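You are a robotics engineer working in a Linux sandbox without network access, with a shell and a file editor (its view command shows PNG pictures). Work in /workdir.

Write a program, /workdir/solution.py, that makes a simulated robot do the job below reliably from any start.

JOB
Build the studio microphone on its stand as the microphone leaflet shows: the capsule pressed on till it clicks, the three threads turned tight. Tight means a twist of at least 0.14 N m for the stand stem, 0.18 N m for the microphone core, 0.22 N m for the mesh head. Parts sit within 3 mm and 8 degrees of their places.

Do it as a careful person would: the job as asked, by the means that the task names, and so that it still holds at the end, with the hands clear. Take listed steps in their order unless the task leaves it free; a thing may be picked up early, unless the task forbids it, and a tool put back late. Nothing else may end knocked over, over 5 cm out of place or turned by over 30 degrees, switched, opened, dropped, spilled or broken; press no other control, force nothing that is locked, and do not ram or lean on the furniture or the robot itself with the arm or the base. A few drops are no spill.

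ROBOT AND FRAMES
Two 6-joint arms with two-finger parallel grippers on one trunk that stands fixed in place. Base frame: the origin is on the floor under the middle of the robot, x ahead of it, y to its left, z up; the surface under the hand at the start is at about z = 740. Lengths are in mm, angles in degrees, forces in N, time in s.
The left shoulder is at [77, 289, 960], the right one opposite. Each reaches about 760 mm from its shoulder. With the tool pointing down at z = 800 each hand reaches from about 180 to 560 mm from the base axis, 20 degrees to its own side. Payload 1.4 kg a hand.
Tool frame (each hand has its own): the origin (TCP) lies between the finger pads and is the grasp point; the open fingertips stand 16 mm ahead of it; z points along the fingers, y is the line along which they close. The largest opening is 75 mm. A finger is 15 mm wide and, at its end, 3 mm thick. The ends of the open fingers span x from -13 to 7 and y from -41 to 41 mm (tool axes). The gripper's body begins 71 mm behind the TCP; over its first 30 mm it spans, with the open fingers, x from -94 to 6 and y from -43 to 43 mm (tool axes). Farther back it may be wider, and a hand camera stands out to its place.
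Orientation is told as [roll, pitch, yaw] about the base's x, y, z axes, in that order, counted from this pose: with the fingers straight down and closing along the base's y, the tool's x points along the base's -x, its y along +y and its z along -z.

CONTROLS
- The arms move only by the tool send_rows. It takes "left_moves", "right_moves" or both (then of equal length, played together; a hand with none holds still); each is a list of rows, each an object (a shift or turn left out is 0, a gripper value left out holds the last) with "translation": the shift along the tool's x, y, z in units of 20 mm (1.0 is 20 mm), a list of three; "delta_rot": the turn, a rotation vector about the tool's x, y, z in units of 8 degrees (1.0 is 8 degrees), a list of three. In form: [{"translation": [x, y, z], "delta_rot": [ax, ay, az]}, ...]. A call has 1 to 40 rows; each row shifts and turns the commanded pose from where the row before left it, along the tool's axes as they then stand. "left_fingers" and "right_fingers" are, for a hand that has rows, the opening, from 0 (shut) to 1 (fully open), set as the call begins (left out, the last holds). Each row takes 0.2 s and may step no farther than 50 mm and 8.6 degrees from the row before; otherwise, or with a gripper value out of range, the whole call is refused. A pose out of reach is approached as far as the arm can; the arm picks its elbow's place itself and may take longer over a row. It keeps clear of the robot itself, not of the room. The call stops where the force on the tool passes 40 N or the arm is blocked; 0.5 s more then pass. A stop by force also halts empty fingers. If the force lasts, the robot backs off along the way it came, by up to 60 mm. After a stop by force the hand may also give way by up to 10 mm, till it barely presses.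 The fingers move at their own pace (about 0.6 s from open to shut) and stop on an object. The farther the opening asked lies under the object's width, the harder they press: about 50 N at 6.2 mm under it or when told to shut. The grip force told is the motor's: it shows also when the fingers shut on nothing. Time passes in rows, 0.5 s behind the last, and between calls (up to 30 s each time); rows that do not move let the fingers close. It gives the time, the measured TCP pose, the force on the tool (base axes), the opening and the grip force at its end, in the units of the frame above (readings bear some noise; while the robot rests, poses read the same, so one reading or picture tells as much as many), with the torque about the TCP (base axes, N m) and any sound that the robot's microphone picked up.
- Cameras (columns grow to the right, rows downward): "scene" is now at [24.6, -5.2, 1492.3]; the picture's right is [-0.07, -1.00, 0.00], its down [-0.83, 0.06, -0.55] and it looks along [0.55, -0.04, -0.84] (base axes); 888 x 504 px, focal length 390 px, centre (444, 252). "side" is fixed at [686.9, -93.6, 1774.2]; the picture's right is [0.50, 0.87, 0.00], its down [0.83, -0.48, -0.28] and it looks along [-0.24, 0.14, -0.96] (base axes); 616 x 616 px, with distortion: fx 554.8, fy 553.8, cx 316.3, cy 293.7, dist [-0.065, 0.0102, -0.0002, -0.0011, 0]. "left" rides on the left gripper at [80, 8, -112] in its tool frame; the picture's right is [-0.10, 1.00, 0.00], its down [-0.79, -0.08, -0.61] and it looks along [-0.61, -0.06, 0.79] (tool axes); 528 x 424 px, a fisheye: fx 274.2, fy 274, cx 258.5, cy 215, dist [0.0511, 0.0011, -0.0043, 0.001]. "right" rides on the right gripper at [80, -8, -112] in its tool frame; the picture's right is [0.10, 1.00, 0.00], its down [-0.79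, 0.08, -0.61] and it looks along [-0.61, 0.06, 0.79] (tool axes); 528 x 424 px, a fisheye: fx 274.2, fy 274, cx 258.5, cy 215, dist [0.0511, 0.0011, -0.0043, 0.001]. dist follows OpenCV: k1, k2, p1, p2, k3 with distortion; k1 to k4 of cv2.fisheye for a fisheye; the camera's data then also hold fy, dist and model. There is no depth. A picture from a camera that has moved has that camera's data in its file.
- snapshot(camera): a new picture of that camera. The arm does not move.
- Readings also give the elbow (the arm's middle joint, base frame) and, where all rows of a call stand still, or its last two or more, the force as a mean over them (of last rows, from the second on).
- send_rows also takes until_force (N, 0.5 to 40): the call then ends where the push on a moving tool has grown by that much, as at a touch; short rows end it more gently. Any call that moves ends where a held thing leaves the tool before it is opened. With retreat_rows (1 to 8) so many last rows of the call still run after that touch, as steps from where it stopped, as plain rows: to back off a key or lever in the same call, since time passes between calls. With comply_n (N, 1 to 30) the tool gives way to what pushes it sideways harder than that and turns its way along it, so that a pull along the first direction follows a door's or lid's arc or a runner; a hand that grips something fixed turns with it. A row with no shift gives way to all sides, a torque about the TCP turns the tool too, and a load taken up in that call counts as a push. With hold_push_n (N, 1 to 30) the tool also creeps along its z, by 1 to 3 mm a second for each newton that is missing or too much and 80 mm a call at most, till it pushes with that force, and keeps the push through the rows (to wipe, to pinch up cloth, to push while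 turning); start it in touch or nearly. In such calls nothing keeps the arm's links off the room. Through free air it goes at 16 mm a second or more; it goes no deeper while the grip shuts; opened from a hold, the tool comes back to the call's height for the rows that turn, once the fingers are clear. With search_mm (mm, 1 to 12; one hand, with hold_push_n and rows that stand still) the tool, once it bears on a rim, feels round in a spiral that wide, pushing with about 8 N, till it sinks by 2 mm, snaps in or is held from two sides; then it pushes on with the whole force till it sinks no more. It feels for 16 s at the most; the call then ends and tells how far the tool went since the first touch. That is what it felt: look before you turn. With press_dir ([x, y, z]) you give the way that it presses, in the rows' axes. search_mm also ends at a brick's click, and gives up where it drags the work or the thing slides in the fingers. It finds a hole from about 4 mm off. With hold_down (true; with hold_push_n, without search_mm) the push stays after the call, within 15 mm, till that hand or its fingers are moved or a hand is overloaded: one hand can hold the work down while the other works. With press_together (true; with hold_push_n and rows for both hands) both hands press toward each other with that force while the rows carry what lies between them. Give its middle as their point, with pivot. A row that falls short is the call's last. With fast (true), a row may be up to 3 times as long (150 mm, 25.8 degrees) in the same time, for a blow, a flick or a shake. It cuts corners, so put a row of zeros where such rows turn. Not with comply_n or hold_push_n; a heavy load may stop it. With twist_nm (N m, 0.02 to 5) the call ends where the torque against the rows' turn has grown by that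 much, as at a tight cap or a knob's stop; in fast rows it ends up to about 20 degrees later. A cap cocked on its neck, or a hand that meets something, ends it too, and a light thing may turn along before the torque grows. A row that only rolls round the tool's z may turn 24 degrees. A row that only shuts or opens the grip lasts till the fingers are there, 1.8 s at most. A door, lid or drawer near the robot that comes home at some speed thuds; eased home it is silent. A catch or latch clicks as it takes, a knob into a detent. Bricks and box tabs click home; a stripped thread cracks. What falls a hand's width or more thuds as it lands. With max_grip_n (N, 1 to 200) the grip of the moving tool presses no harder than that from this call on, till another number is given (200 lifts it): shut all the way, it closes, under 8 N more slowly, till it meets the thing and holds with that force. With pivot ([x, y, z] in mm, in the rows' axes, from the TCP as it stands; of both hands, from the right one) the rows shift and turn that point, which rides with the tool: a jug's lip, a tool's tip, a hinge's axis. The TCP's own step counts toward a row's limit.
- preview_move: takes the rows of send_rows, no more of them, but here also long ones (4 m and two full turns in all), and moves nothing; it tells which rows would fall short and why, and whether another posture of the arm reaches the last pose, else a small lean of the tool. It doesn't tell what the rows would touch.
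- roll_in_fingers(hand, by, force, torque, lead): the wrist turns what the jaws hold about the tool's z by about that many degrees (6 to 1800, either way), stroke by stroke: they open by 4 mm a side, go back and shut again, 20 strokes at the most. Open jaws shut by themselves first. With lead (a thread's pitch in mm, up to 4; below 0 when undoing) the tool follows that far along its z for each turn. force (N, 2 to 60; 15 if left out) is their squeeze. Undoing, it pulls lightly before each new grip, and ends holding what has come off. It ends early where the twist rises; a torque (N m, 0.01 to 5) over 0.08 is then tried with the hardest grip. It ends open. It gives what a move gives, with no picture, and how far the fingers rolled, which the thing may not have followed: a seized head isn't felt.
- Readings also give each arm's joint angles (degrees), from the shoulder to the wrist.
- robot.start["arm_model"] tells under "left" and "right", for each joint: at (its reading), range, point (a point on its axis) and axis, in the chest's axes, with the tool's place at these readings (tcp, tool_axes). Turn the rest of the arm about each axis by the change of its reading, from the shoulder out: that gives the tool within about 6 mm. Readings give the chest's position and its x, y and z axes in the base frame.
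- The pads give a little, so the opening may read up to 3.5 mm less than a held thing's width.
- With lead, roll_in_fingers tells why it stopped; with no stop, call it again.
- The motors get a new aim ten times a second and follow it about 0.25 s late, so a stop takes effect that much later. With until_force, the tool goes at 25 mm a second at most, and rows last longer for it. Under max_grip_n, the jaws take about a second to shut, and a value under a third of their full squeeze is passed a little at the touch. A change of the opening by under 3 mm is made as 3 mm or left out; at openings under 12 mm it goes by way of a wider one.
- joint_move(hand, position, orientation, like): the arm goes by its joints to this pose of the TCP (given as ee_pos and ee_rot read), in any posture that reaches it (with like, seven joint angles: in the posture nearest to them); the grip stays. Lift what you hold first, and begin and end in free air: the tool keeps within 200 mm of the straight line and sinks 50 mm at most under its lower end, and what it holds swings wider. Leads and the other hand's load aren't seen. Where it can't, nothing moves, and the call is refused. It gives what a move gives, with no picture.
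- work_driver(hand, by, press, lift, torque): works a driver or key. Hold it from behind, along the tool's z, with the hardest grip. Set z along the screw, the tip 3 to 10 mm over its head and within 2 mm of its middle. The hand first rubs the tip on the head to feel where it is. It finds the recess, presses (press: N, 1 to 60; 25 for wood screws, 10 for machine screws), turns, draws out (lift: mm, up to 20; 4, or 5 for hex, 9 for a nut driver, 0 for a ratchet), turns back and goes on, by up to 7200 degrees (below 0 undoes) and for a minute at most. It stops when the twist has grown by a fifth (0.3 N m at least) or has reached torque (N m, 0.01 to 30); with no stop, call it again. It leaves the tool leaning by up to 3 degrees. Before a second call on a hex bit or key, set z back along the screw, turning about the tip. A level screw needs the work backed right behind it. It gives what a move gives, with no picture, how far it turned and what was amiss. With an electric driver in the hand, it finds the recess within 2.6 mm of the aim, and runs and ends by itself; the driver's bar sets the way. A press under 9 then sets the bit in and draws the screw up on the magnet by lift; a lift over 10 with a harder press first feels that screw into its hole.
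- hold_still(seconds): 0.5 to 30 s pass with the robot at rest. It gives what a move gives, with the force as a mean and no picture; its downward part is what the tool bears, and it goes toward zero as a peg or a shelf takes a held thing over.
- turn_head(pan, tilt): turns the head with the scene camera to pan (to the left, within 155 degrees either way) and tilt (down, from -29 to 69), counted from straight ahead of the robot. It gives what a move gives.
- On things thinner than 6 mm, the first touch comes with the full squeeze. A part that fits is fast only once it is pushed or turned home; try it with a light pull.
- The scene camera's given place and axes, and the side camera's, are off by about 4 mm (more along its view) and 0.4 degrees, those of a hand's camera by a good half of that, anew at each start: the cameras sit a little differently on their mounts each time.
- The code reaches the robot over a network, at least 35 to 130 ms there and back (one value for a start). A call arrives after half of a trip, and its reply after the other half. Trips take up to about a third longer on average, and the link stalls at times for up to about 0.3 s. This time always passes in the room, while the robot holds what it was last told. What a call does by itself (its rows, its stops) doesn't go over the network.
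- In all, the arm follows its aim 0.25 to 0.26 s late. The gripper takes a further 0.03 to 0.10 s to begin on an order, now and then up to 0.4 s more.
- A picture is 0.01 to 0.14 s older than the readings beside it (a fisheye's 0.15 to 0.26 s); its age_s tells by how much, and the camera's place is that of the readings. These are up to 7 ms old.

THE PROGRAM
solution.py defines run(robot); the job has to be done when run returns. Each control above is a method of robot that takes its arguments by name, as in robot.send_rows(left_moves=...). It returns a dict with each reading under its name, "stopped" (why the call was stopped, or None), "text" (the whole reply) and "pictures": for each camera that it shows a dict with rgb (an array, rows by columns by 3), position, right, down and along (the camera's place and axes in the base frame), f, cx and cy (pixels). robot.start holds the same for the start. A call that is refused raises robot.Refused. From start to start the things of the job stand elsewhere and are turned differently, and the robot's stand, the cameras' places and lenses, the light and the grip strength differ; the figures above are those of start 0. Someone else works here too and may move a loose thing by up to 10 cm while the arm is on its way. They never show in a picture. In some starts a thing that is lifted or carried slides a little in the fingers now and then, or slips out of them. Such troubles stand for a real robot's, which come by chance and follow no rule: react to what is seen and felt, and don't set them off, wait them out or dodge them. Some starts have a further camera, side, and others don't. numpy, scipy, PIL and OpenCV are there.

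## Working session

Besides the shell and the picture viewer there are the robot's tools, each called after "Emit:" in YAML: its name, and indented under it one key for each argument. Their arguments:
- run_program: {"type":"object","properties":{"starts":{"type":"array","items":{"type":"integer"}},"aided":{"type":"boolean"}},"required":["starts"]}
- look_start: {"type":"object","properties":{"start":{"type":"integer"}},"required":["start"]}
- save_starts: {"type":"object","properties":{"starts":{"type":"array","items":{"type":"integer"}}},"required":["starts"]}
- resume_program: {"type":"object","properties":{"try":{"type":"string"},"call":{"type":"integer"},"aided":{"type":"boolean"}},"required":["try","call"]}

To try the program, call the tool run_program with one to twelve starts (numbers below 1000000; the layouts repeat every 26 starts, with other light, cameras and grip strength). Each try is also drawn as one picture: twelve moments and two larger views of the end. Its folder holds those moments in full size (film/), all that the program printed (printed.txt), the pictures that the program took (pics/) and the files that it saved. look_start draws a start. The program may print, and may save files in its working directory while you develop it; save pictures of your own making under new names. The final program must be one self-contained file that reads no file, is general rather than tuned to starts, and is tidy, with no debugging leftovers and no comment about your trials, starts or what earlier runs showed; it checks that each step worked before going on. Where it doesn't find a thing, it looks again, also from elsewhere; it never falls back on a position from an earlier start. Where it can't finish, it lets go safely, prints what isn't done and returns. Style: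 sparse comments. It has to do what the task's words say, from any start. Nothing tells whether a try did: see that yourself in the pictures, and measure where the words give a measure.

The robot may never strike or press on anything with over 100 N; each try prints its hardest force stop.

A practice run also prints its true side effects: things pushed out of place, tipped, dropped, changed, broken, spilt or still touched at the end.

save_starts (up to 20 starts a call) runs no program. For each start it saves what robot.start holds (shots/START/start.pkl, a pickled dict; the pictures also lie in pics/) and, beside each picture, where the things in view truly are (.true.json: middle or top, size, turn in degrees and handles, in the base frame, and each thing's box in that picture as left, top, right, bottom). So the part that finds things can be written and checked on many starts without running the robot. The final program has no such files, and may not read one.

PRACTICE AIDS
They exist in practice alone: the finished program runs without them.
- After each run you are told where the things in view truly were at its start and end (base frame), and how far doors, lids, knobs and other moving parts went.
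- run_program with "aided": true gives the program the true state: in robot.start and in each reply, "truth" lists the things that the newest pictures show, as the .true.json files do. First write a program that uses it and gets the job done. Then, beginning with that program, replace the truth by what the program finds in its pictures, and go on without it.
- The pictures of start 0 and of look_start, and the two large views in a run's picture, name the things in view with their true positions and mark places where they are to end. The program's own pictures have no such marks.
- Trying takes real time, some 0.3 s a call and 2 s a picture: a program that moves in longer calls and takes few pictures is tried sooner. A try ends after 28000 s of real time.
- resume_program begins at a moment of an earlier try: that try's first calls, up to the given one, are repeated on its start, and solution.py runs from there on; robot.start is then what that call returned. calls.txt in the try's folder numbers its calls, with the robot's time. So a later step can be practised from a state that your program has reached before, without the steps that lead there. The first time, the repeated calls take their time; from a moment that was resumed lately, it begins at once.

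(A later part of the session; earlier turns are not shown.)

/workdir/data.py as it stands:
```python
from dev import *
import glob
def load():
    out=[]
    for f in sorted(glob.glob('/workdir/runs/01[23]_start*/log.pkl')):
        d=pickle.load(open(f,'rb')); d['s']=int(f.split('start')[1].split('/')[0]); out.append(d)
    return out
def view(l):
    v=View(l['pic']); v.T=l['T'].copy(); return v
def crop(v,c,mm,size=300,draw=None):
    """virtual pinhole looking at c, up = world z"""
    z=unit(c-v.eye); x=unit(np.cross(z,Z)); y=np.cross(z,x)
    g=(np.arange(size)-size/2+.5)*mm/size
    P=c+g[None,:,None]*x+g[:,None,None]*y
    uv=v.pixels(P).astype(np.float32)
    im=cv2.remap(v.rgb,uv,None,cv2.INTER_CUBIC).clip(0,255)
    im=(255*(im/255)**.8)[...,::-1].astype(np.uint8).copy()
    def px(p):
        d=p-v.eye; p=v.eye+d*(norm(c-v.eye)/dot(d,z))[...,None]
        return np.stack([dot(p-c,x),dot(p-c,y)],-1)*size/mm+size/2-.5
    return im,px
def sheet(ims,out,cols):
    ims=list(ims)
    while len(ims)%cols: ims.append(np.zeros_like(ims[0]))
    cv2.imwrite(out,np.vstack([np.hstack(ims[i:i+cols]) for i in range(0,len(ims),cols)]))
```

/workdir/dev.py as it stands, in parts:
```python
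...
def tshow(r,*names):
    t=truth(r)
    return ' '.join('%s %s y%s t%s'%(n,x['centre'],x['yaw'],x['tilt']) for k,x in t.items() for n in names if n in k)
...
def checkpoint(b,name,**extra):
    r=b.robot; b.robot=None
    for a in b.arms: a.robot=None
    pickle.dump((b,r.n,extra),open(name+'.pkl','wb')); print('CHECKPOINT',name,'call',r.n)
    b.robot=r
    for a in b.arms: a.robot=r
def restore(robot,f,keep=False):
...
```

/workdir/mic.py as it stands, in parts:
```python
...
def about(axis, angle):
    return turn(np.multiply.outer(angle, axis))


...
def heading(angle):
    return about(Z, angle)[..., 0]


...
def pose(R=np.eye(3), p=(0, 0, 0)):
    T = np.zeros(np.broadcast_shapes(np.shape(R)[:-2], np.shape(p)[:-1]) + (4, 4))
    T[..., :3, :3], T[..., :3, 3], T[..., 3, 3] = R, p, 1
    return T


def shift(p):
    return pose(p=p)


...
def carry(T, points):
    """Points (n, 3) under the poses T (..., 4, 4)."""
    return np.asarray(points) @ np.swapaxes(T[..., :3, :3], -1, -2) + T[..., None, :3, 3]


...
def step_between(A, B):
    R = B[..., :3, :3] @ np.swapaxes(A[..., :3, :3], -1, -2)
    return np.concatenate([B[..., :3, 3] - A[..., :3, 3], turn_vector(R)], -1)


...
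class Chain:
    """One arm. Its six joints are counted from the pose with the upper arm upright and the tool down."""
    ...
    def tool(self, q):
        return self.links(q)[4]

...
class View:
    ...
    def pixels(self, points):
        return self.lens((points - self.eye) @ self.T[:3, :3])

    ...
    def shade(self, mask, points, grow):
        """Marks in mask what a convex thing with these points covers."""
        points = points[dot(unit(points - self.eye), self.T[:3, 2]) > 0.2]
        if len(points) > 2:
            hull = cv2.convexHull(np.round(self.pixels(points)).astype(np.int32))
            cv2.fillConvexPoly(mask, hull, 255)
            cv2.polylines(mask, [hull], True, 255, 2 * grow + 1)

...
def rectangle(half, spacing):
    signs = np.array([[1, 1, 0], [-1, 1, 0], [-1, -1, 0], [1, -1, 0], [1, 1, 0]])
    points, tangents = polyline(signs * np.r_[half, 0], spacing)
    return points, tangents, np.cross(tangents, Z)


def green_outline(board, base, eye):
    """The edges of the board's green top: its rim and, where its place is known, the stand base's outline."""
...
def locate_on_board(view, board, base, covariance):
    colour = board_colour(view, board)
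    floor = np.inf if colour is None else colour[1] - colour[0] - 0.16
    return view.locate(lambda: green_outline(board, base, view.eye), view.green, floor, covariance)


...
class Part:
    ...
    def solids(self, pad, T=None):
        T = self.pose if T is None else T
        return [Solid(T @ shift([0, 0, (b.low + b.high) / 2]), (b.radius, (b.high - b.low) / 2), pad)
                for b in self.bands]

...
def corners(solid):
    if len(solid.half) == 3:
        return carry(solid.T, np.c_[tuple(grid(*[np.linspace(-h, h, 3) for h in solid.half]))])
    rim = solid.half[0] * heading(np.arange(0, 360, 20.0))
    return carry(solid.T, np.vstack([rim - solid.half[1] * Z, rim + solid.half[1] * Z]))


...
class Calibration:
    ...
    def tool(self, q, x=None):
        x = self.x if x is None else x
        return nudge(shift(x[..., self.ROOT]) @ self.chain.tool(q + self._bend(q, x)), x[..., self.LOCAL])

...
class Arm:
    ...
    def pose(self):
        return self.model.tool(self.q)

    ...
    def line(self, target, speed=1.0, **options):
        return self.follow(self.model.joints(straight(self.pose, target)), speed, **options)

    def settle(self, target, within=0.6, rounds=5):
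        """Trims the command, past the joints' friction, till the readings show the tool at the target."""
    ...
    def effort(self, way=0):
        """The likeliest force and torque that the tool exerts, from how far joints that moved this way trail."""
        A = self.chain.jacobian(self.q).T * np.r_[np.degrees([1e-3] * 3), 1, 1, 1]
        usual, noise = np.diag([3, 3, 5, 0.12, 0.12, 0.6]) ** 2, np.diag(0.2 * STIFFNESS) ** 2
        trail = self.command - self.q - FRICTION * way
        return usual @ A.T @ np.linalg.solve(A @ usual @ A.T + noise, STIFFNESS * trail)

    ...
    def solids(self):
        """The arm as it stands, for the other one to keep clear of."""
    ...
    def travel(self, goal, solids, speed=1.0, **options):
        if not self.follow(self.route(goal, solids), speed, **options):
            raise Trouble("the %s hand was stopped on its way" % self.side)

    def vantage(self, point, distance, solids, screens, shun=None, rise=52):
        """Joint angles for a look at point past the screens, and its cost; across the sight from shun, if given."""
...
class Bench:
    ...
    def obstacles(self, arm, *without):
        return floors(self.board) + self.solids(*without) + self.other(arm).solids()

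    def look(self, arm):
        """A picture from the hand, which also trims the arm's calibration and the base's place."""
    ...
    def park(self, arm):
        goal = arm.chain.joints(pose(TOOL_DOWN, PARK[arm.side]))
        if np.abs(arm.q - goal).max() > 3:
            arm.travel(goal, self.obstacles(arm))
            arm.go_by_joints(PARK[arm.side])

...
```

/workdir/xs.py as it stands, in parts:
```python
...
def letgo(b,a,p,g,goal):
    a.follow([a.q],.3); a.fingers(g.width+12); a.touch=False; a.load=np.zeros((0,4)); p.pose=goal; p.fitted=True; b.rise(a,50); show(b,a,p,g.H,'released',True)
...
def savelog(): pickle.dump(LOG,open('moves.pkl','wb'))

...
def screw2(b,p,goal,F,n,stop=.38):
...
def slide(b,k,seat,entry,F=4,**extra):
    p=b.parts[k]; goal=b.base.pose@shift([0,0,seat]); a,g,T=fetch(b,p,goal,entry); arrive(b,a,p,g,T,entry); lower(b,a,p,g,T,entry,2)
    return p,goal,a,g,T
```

```bash
cd /workdir; cat > t24.py <<'E'
from dev import *
np.set_printoptions(precision=1)
L=pickle.load(open('runs/030_start6/moves.pkl','rb'))
class R: pass
r=R(); r.start=pickle.load(open('shots/6/start.pkl','rb')); ch=Chain(r.start,'left')
for i,(s,c0,C,q0,q1,n,t) in list(enumerate(L))[-16:]:
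    print(i,s[0],len(C),'q',q1,'lead',C[-1]-q1,step_between(ch.tool(q1),ch.tool(C[-1])))
    if np.abs(C[-1]-q1).max()>20:
        for k in (4,18):
            if k<len(C): print('    row',k+1,C[k]-q0,step_between(ch.tool(q0),ch.tool(C[k])))
E
python3 t24.py
```

```text
40 l 1 q [-37.2  12.9  13.8 -69.7  -0.9  -3.8] lead [ 0.3 -0.5  0.1 -0.2 -0.2 -0.1] [ 1.5  1.2  3.5 -0.4 -0.5  0.1]
41 l 3 q [-37.   12.7  14.8 -70.9  -1.   -3.9] lead [-0.1  0.4  0.1 -0.6 -0.3 -0.1] [-0.  -2.3 -2.9 -0.1  0.1 -0.4]
42 l 1 q [-37.2  12.6  15.  -71.2  -1.   -4. ] lead [ 0.2  0.6  0.5 -1.  -0.2  0. ] [ 1.6 -0.1 -5.5 -0.1  0.2  0. ]
43 l 5 q [-37.1  13.2  15.  -70.7  -1.1  -3.9] lead [-0.1  1.1  0.9  2.5 -0.1 -0.1] [-11.5   7.8 -19.    2.7   3.6  -0.2]
44 l 6 q [-37.1  13.2  15.  -70.7  -1.1  -3.9] lead [-0.   1.1  0.8  2.5 -0.1 -0.1] [-11.4   7.9 -18.9   2.7   3.6  -0.2]
45 l 5 q [-37.1  12.9  16.  -72.   -1.4  -3.9] lead [0.1 3.  1.9 5.4 0.1 0. ] [-25.   20.3 -44.4   6.3   8.2   0.2]
46 l 5 q [-37.1  13.   16.2 -71.8  -1.5  -4. ] lead [0.1 4.2 2.9 8.3 0.3 0. ] [-39.6  31.6 -61.3   9.4  12.1   0.3]
47 l 5 q [-37.1  13.1  16.3 -71.8  -1.7  -3.8] lead [-0.   5.3  3.8 11.4  0.4 -0.1] [-55.7  43.7 -76.6  12.7  16.1   0.1]
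48 l 5 q [-37.1  13.3  16.5 -71.4  -1.9  -3.8] lead [ 0.   6.4  4.7 14.1  0.6 -0.1] [-71.   56.3 -87.9  15.6  19.7   0.3]
49 l 5 q [-37.   13.   16.  -72.1  -1.6  -3.7] lead [-0.   8.   6.3 17.8  0.4 -0.1] [ -93.5   71.8 -107.7   19.6   25.4    0.1]
50 l 19 q [-36.9  12.9  16.3 -72.6  -1.9  -3.8] lead [-0.   9.3  7.1 21.3  0.7  0. ] [-111.3   86.1 -117.4   23.2   29.7    0.3]
    row 5 [ 0.   2.1  1.7  4.8  0.1 -0. ] [-21.9  16.9 -35.9   5.2   6.8   0. ]
    row 19 [ 0.   9.2  7.4 20.9  0.4 -0.1] [-111.6   85.8 -117.9   22.9   29.7    0.1]
51 l 1 q [-36.9  12.8  16.3 -72.5  -1.9  -3.8] lead [-0.  0.  0. -0.  0.  0.] [ 0.  -0.2 -0.2  0.   0.   0. ]
52 l 1 q [-37.   12.7  16.2 -72.5  -1.5  -3.8] lead [ 0.   0.1  0.1 -0.1 -0.4 -0. ] [-0.6 -0.7 -1.4 -0.1  0.3 -0.3]
53 l 6 q [-37.   12.5   7.7 -60.5  -2.1  -3.8] lead [ 0.  -1.6 -0.8 -0.8  0.5  0. ] [ 5.4 -1.8 19.4 -1.6 -2.8  0.4]
54 r 14 q [-29.    6.3   3.   -9.5  -0.3  28.8] lead [-0.6  0.7 -0.4 -0.1  0.3  0.8] [ 0.8 -3.5 -2.   0.4  0.1  0.2]
55 l 17 q [ 28.5   8.5   1.4  -8.5   2.3 -29.1] lead [ 1.1 -1.6  1.3 -1.1 -2.3 -0.5] [-0.9 -1.9  0.2 -1.3 -2.3  0.6]
```

```bash
cd /workdir
cat > solution.py <<'E'
import sys
sys.path.insert(0,'/workdir')
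from xs import *
def run(robot):
    b,e=restore(robot,'030_start6/capsule')
    try:
        p,goal,a,g,T=slide(b,6,149.5,28)
        if (a.pose@g.H)[2,3]-goal[2,3]>8: return
        letgo(b,a,p,g,goal@shift([0,0,4])); checkpoint(b,'head_on')
        screw2(b,p,goal,25,9)
        b.park(b.arms[0]); b.park(b.arms[1]); checkpoint(b,'head')
    finally: savelog()
E
```

```text
(no output)
```

Emit:
resume_program:
  try: "030_start6"
  call: 614
  aided: true

```text
start 6: the program ran to its end; ended at 1176 s after 161 calls; force stops 0; side effects: none; picture: runs/031_start6/film.png
truly, at the start (base frame, mm): rubber damper middle [497.0, 349.0, 753.0], turned -62.0 degrees; microphone sleeve middle [363.0, 290.0, 776.0], turned 0.0 degrees; trim ring middle [444.0, -242.0, 756.0], turned 157.0 degrees; pop shield middle [492.0, -210.0, 852.0], turned -90.0 degrees; stand stem middle [434.0, 253.0, 764.0], turned -90.0 degrees; microphone core middle [541.0, 205.0, 771.0], turned 80.0 degrees; microphone capsule middle [515.0, -136.0, 762.0], turned -27.0 degrees; mesh head middle [549.0, 7.0, 775.0], turned -93.0 degrees; microphone stand base middle [430.0, 30.0, 768.0], turned -90.0 degrees; microphone work board middle [420.0, 30.0, 754.0], turned -90.0 degrees
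truly, at the end (base frame, mm): rubber damper middle [430.0, 30.0, 821.0], turned 149.0 degrees; microphone sleeve middle [430.0, 30.0, 868.0], turned -33.0 degrees; trim ring middle [430.0, 30.0, 897.0], turned -173.0 degrees; pop shield middle [493.0, -210.0, 852.0], turned -90.0 degrees; stand stem middle [430.0, 30.0, 805.0], turned -155.0 degrees; microphone core middle [430.0, 30.0, 872.0], turned 150.0 degrees; microphone capsule middle [430.0, 30.0, 919.0], turned 8.0 degrees; mesh head middle [430.0, 30.0, 924.0], turned -98.0 degrees; folded orange t-shirt middle [413.0, -410.0, 771.0], turned -89.0 degrees; folded orange t-shirt middle [423.0, -406.0, 750.0], turned -91.0 degrees; earplug case middle [430.0, -695.0, 749.0], turned -2.0 degrees; yellow block middle [465.0, 758.0, 752.0], turned -86.0 degrees; orange t-shirt middle [665.0, -456.0, 778.0], its own corners (two of the hem, then the upper outer ends) [[653.0, -475.0, 745.0], [662.0, -423.0, 746.0], [636.0, -367.0, 745.0], [726.0, -505.0, 745.0]], the middle of its top edge [658.0, -430.0, 813.0], 18% lying open
  locate mesh head [549.0, 7.0, 775.0] axis [0.0, 0.0, 1.0]
  plan mesh head right lean 30 [14.   0.  28.1] w 45.0 cost 0.0 None
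  locate mesh head [549.0, 7.0, 775.0] axis [0.0, 0.0, 1.0]
  gripped 43.2 25.8 miss [ 1.1  0.6  2.4 -0.  -0.2  0.2]
hover bottom [  0.6   1.4 183.7] tilt [-0.1 -0.1] Mz 0.03 w 43.2 TRUE [  0.7   2.1 185. ] y-84.0 t0
  h24 bottom [ -0.4   0.4 175.6] tilt [0.2 0.1] Mz -0.02 w 43.2
  h16 bottom [ -0.5   0.4 166.8] tilt [0.3 0.2] Mz -0.03 w 43.2
  h8 bottom [ -0.3   0.5 158.4] tilt [0.3 0.2] Mz -0.02 w 43.2
  h2 bottom [ -0.7  -0.7 152.4] tilt [0.2 0.4] Mz -0.02 w 43.2
  4N bottom [ -1.   -1.  151.8] tilt [0.3 0.5] Mz -0.02 w 43.2 TRUE [ -0.3   0.1 154. ] y-84.0 t0
released bottom [ -0.2  -1.3 204.5] tilt [0.2 0.2] Mz -0.01 w 57.2 TRUE [ -0.3   0.1 154. ] y-84.0 t0
CHECKPOINT head_on call 654
  stroke left lean 10 [ 9.4  0.  29.8] 45.0 230.0
  turned 220 w 43.2 [5, 8, 5, 3, 1, 6, 1, 1, 5, 7, 8, 3, 4, 8, 3] z 153.0 yaw 57.0 base -90.0 told [-0.3 -0.2  0.1] off [-0.2  0.1  1.2]
  turned 440 w 43.2 [2, 4, 2, 8, 3, 2, 1, 6, 10, 6, 4, 1, 1, -3, 5] z 152.0 yaw -162.0 base -90.0 told [-0.   0.   0.1] off [-0.7  0.1  1. ]
  turned 660 w 44.0 [1, 4, -2, 3, 6, 8, 1, 2, 6, 2, 5, 0, 4, 1, 3] z 151.0 yaw -21.0 base -91.0 told [-0.2 -0.2  0.1] off [-0.9 -0.   1.4]
  turned 880 w 43.6 [3, 1, 3, 2, 2, 3, -1, 1, 3, 2, 5, 0, 1, -3, 1] z 150.0 yaw 118.0 base -91.0 told [-0.   0.   0.1] off [0.  1.2 0.5]
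  turned 1100 w 43.2 [-6, -2, -3, 1, -3, -2, 0, -4, -3, -3, 1, 1, 8, 29, 35, 38] z 149.0 yaw -96.0 base -91.0 told [0.  0.1 0.5] off [-0.5  0.5 -0.5]
  turned 1115 w 43.2 [40] z 149.0 yaw -98.0 base -91.0 told [0.2 0.1 0.6] off [ 0.3  2.2 -1.5]
CHECKPOINT head call 775
```

```bash
cd /workdir
cat > solution.py <<'E'
import sys
sys.path.insert(0,'/workdir')
from xs import *
def run(robot):
    b,e=restore(robot,'031_start6/head'); l,r=b.arms; V=[]
    def peek(a,pt,d,rise,shun=None):
        q,c=a.vantage(pt,d,b.obstacles(a),[s for p in b.parts for s in p.solids(0)],shun,rise); a.travel(q,b.obstacles(a),opening=75); v=b.look(a); V.append(v); print(v.eye-pt,v.placed)
    s=b.base.pose[:3,3]+[-52,0,25]; h=b.shield[:3,3]
    peek(l,s,130,70); peek(l,s,130,20); b.park(l)
    peek(r,h+[0,0,20],140,30,h+[0,-200,0]); peek(r,h+[0,0,20],140,30,h+[-200,0,0]); peek(r,h+[0,0,140],170,10,h+[0,-200,0]); peek(r,h+[0,0,140],170,10,h+[-200,0,0]); peek(r,s,130,40)
    pickle.dump((V,b.base.pose,b.shield),open('views.pkl','wb'))
    print(tshow(b.robot.last,'shield','base'))
E
```

```text
(no output)
```

Emit:
resume_program:
  try: "031_start6"
  call: 775
  aided: true

```text
start 6: the program ran to its end; ended at 1225 s after 18 calls; force stops 0; side effects: none; picture: runs/032_start6/film.png
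truly, at the start (base frame, mm): rubber damper middle [497.0, 349.0, 753.0], turned -62.0 degrees; microphone sleeve middle [363.0, 290.0, 776.0], turned 0.0 degrees; trim ring middle [444.0, -242.0, 756.0], turned 157.0 degrees; pop shield middle [492.0, -210.0, 852.0], turned -90.0 degrees; stand stem middle [434.0, 253.0, 764.0], turned -90.0 degrees; microphone core middle [541.0, 205.0, 771.0], turned 80.0 degrees; microphone capsule middle [515.0, -136.0, 762.0], turned -27.0 degrees; mesh head middle [549.0, 7.0, 775.0], turned -93.0 degrees; microphone stand base middle [430.0, 30.0, 768.0], turned -90.0 degrees; microphone work board middle [420.0, 30.0, 754.0], turned -90.0 degrees
truly, at the end (base frame, mm): rubber damper middle [430.0, 30.0, 821.0], turned 149.0 degrees; microphone sleeve middle [430.0, 30.0, 868.0], turned -33.0 degrees; trim ring middle [430.0, 30.0, 897.0], turned -173.0 degrees; pop shield middle [493.0, -210.0, 852.0], turned -90.0 degrees; stand stem middle [430.0, 30.0, 805.0], turned -155.0 degrees; microphone core middle [430.0, 30.0, 872.0], turned 150.0 degrees; microphone capsule middle [430.0, 30.0, 919.0], turned 8.0 degrees; mesh head middle [430.0, 30.0, 924.0], turned -98.0 degrees; microphone stand base middle [430.0, 30.0, 768.0], turned -91.0 degrees; microphone work board middle [420.0, 30.0, 754.0], turned -90.0 degrees; folded orange t-shirt middle [413.0, -410.0, 771.0], turned -89.0 degrees; folded orange t-shirt middle [423.0, -406.0, 750.0], turned -91.0 degrees; yellow block middle [465.0, 758.0, 752.0], turned -86.0 degrees
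[ 10.2  42.8 160.9] True
[-128.7    0.7   11.5] True
[-202.2   -2.4   97.2] True
[  -2.2 -184.   132.6] True
[-205.2   -1.6   53.4] True
[  -1.3 -162.2   47.3] True
[  59.4 -217.5  160.7] True
shield [493.0, -210.0, 852.0] y-90.0 t2 base [430.0, 30.0, 768.0] y-91.0 t0
```

```bash
cd /workdir; cat > t25.py <<'E'
from data import *
V,B,S=pickle.load(open('runs/032_start6/views.pkl','rb'))
s=B[:3,3]+[-52,0,22]; h=S[:3,3]
def cr(v,c,mm):
    im,px=crop(v,c,mm,480); im=(255*(im/255.)**.7).astype(np.uint8)
    k=10*480/mm
    for i in range(-20,21):
        x=int(240+i*k); cv2.line(im,(x,0),(x,8),(0,255,255)); cv2.line(im,(0,x),(8,x),(0,255,255))
    cv2.drawMarker(im,(240,240),(255,0,255),cv2.MARKER_CROSS,8)
    return im
ims=[cr(V[0],s+[0,0,6],60),cr(V[1],s,60),cr(V[6],s,60),cr(V[2],h+[0,0,16],70),cr(V[3],h+[0,0,16],70),cr(V[4],h+[0,0,100],230),cr(V[5],h+[0,0,100],230),cr(V[4],h+[0,0,150],110)]
sheet(ims,'pics/a.png',4)
E
python3 t25.py
```

```text
(no output)
```

View /workdir/pics/a.png

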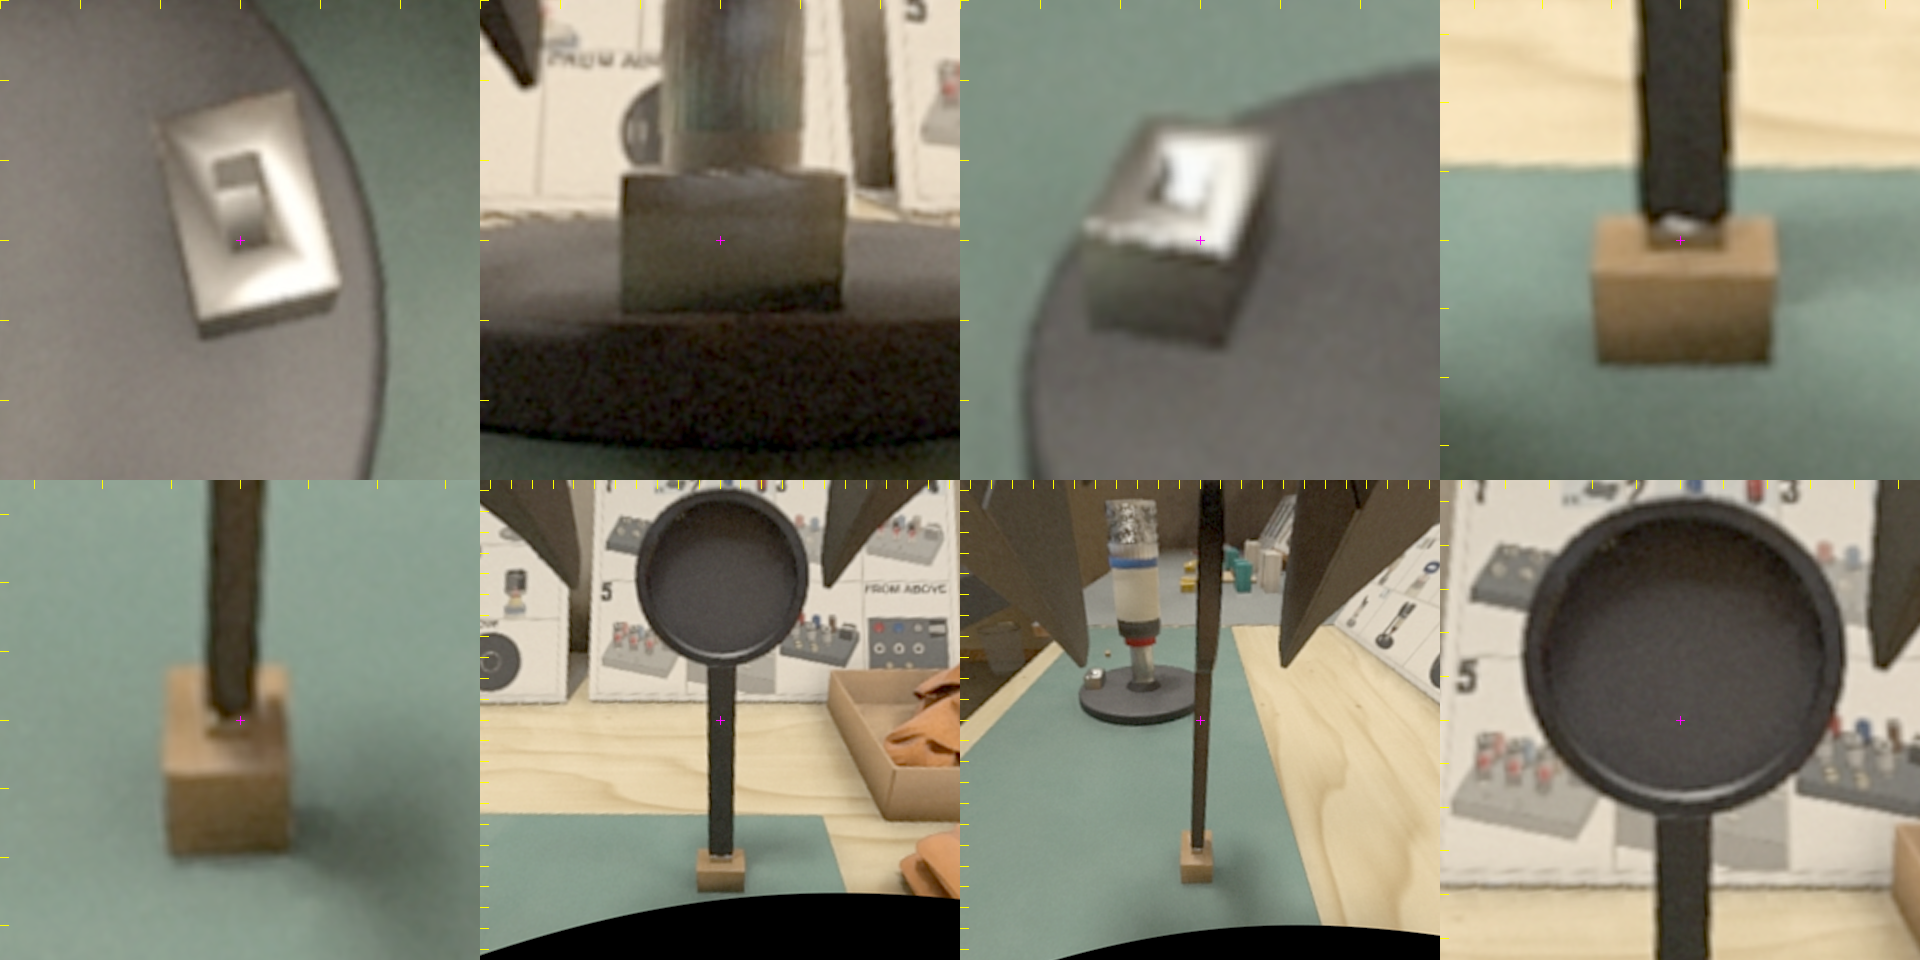

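```bash
cd /workdir; cat > t25.py <<'E'
from data import *
V,B,S=pickle.load(open('runs/032_start6/views.pkl','rb')); print(B[:3,3],S[:3,3])
board=S@shift([-72,240,0]); ims=[]
for v in (V[0],V[1],V[6]):
    im=cv2.resize((255*(v.rgb/255)**.6).astype(np.uint8)[...,::-1],None,fx=2,fy=2,interpolation=cv2.INTER_CUBIC)
    P=green_outline(board,B[:3,3],v.eye)[0]
    sock=np.vstack([carry(B@shift([-52,0,z]),rectangle([8.5,13],2)[0]) for z in (14,30)])
    for pts,c in ((P,(255,0,255)),(sock,(0,0,255))):
        for u in v.pixels(pts): cv2.circle(im,tuple((u*2+.5).round().astype(int)),1,c,-1)
    ims.append(im[::-1,::-1][150:])
sheet(ims,'pics/a.png',2)
E
python3 t25.py
```

```text
[430.4  32.  752. ] [ 492. -210.  752.]
```

View /workdir/pics/a.png

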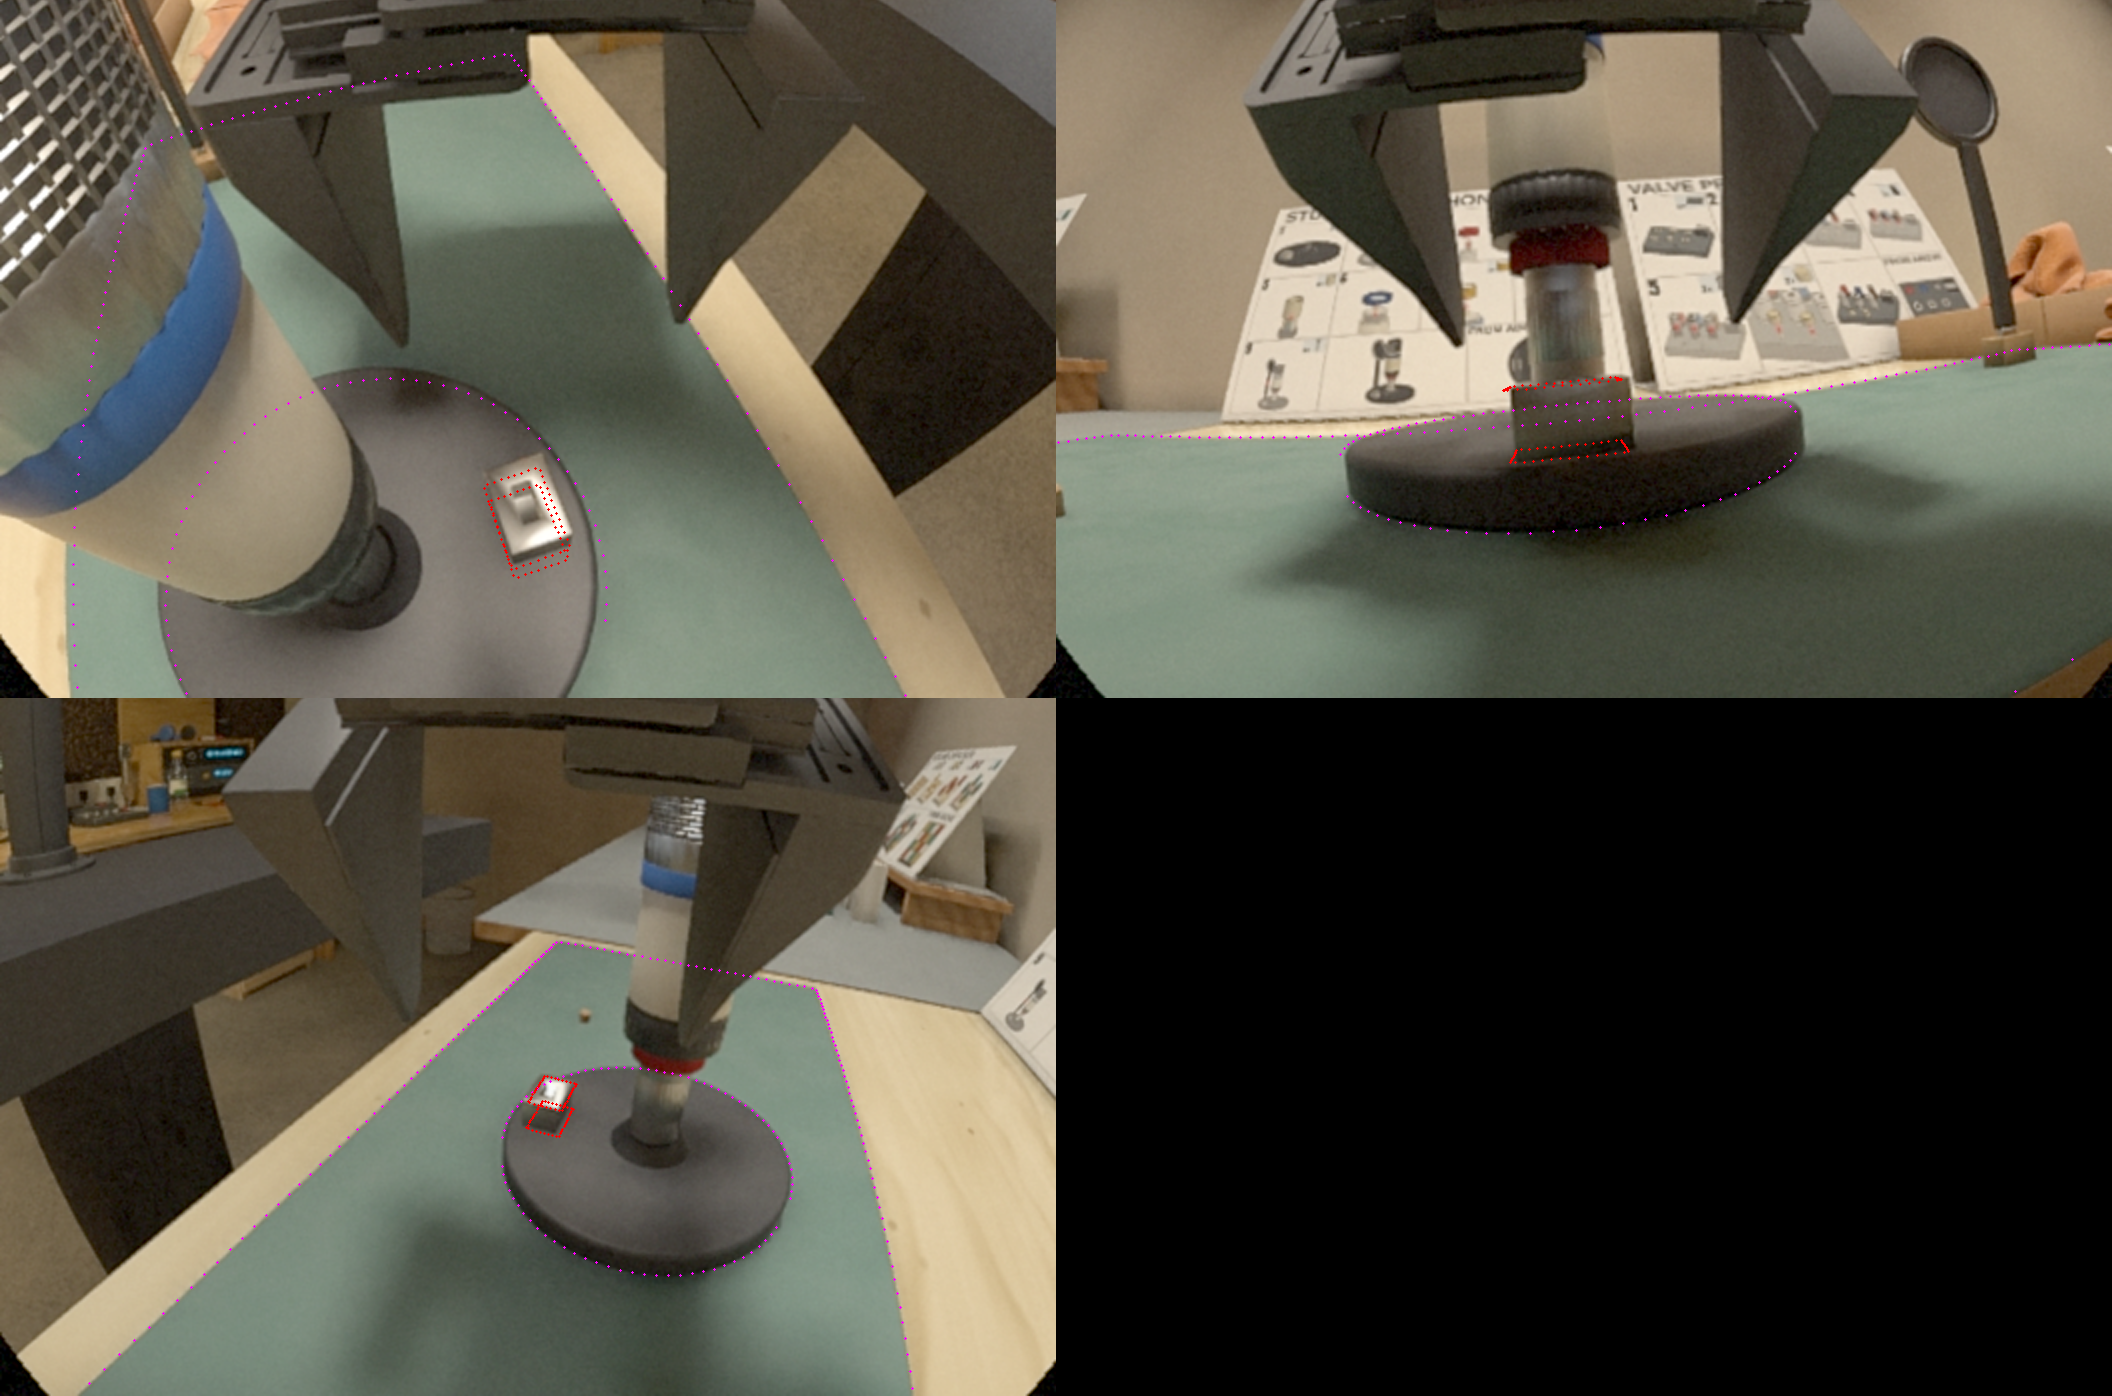

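```bash
cd /workdir
cat > t26.py <<'E'
from data import *
V,B,S=pickle.load(open('runs/032_start6/views.pkl','rb'))
board=S@shift([-72,240,0]); B=board@shift([10,0,0]); ims=[]
for v in V:
    T0=v.T.copy()
    for s in [rod(B[:3,3]+[0,0,14],B[:3,3]+[0,0,195],24)]: v.shade(v.covered,corners(s),2)
    st,C,m,lo=locate_on_board(v,board,B[:3,3],np.diag([4,4,4,1,1,1.])**2); print(st,np.sqrt(np.diag(C)),m.sum(),(m&lo).sum())
def cr(v,c,mm,pts):
    im,px=crop(v,c,mm,480); im=(255*(im/255.)**.7).astype(np.uint8)
    for u in px(pts): cv2.circle(im,tuple(u.round().astype(int)),1,(255,0,255),-1)
    return im
def rc(T,h,zs,sp=2): return np.vstack([carry(T@shift([0,0,z]),rectangle(h,sp)[0]) for z in zs])
So=B@pose(about(Z,-.7))@shift([-52,0,0]); s=So[:3,3]+[0,0,24]; Ho=board@shift([70,-240,0]); h=Ho[:3,3]
sock=np.vstack([rc(So,[8.5,13],(14,30)),rc(So,[2.6,5.6],(30,))])
Sh=Ho@pose(about(Y,2))
sh=np.vstack([rc(Ho,[8.5,13],(0,16)),rc(Ho,[2.6,5.6],(16,)),rc(Sh,[3.5,6.5],(18,40,70,100,126)),carry(Sh@pose(about(Y,90),[0,0,163]),37*heading(np.arange(0,360,6.)))])
ims=[cr(V[0],s,60,sock),cr(V[1],s,60,sock),cr(V[6],s,60,sock),cr(V[2],h+[0,0,16],70,sh),cr(V[3],h+[0,0,16],70,sh),cr(V[4],h+[0,0,100],230,sh),cr(V[5],h+[0,0,100],230,sh),cr(V[4],h+[0,0,150],110,sh)]
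sheet(ims,'pics/a.png',4)
E
python3 t26.py
```

```text
[ 0.2  3.2 -3.2 -0.4  0.5  0.2] [0.4 1.6 0.5 0.5 0.1 0.3] 66 31
[-0.1  0.  -0.3  0.  -0.1 -0.1] [0.4 1.1 0.2 0.  0.1 0.3] 71 20
[ 0.2 -0.8 -0.9  0.1 -0.1  0.1] [0.5 0.5 0.3 0.1 0.1 0.1] 102 29
[ 0.7  0.  -0.4  0.   0.2  0. ] [0.6 0.2 0.4 0.  0.1 0. ] 187 18
[-1.1 -0.9 -3.   0.1 -0.5  0.1] [1.1 2.1 0.9 0.2 0.2 0.3] 81 22
[ 1.8 -0.1 -1.   0.   0.4  0. ] [0.7 0.2 0.5 0.  0.2 0. ] 170 23
[-0.9 -1.9  0.1  0.  -0.2 -0. ] [0.4 0.2 0.2 0.  0.1 0. ] 190 60
```

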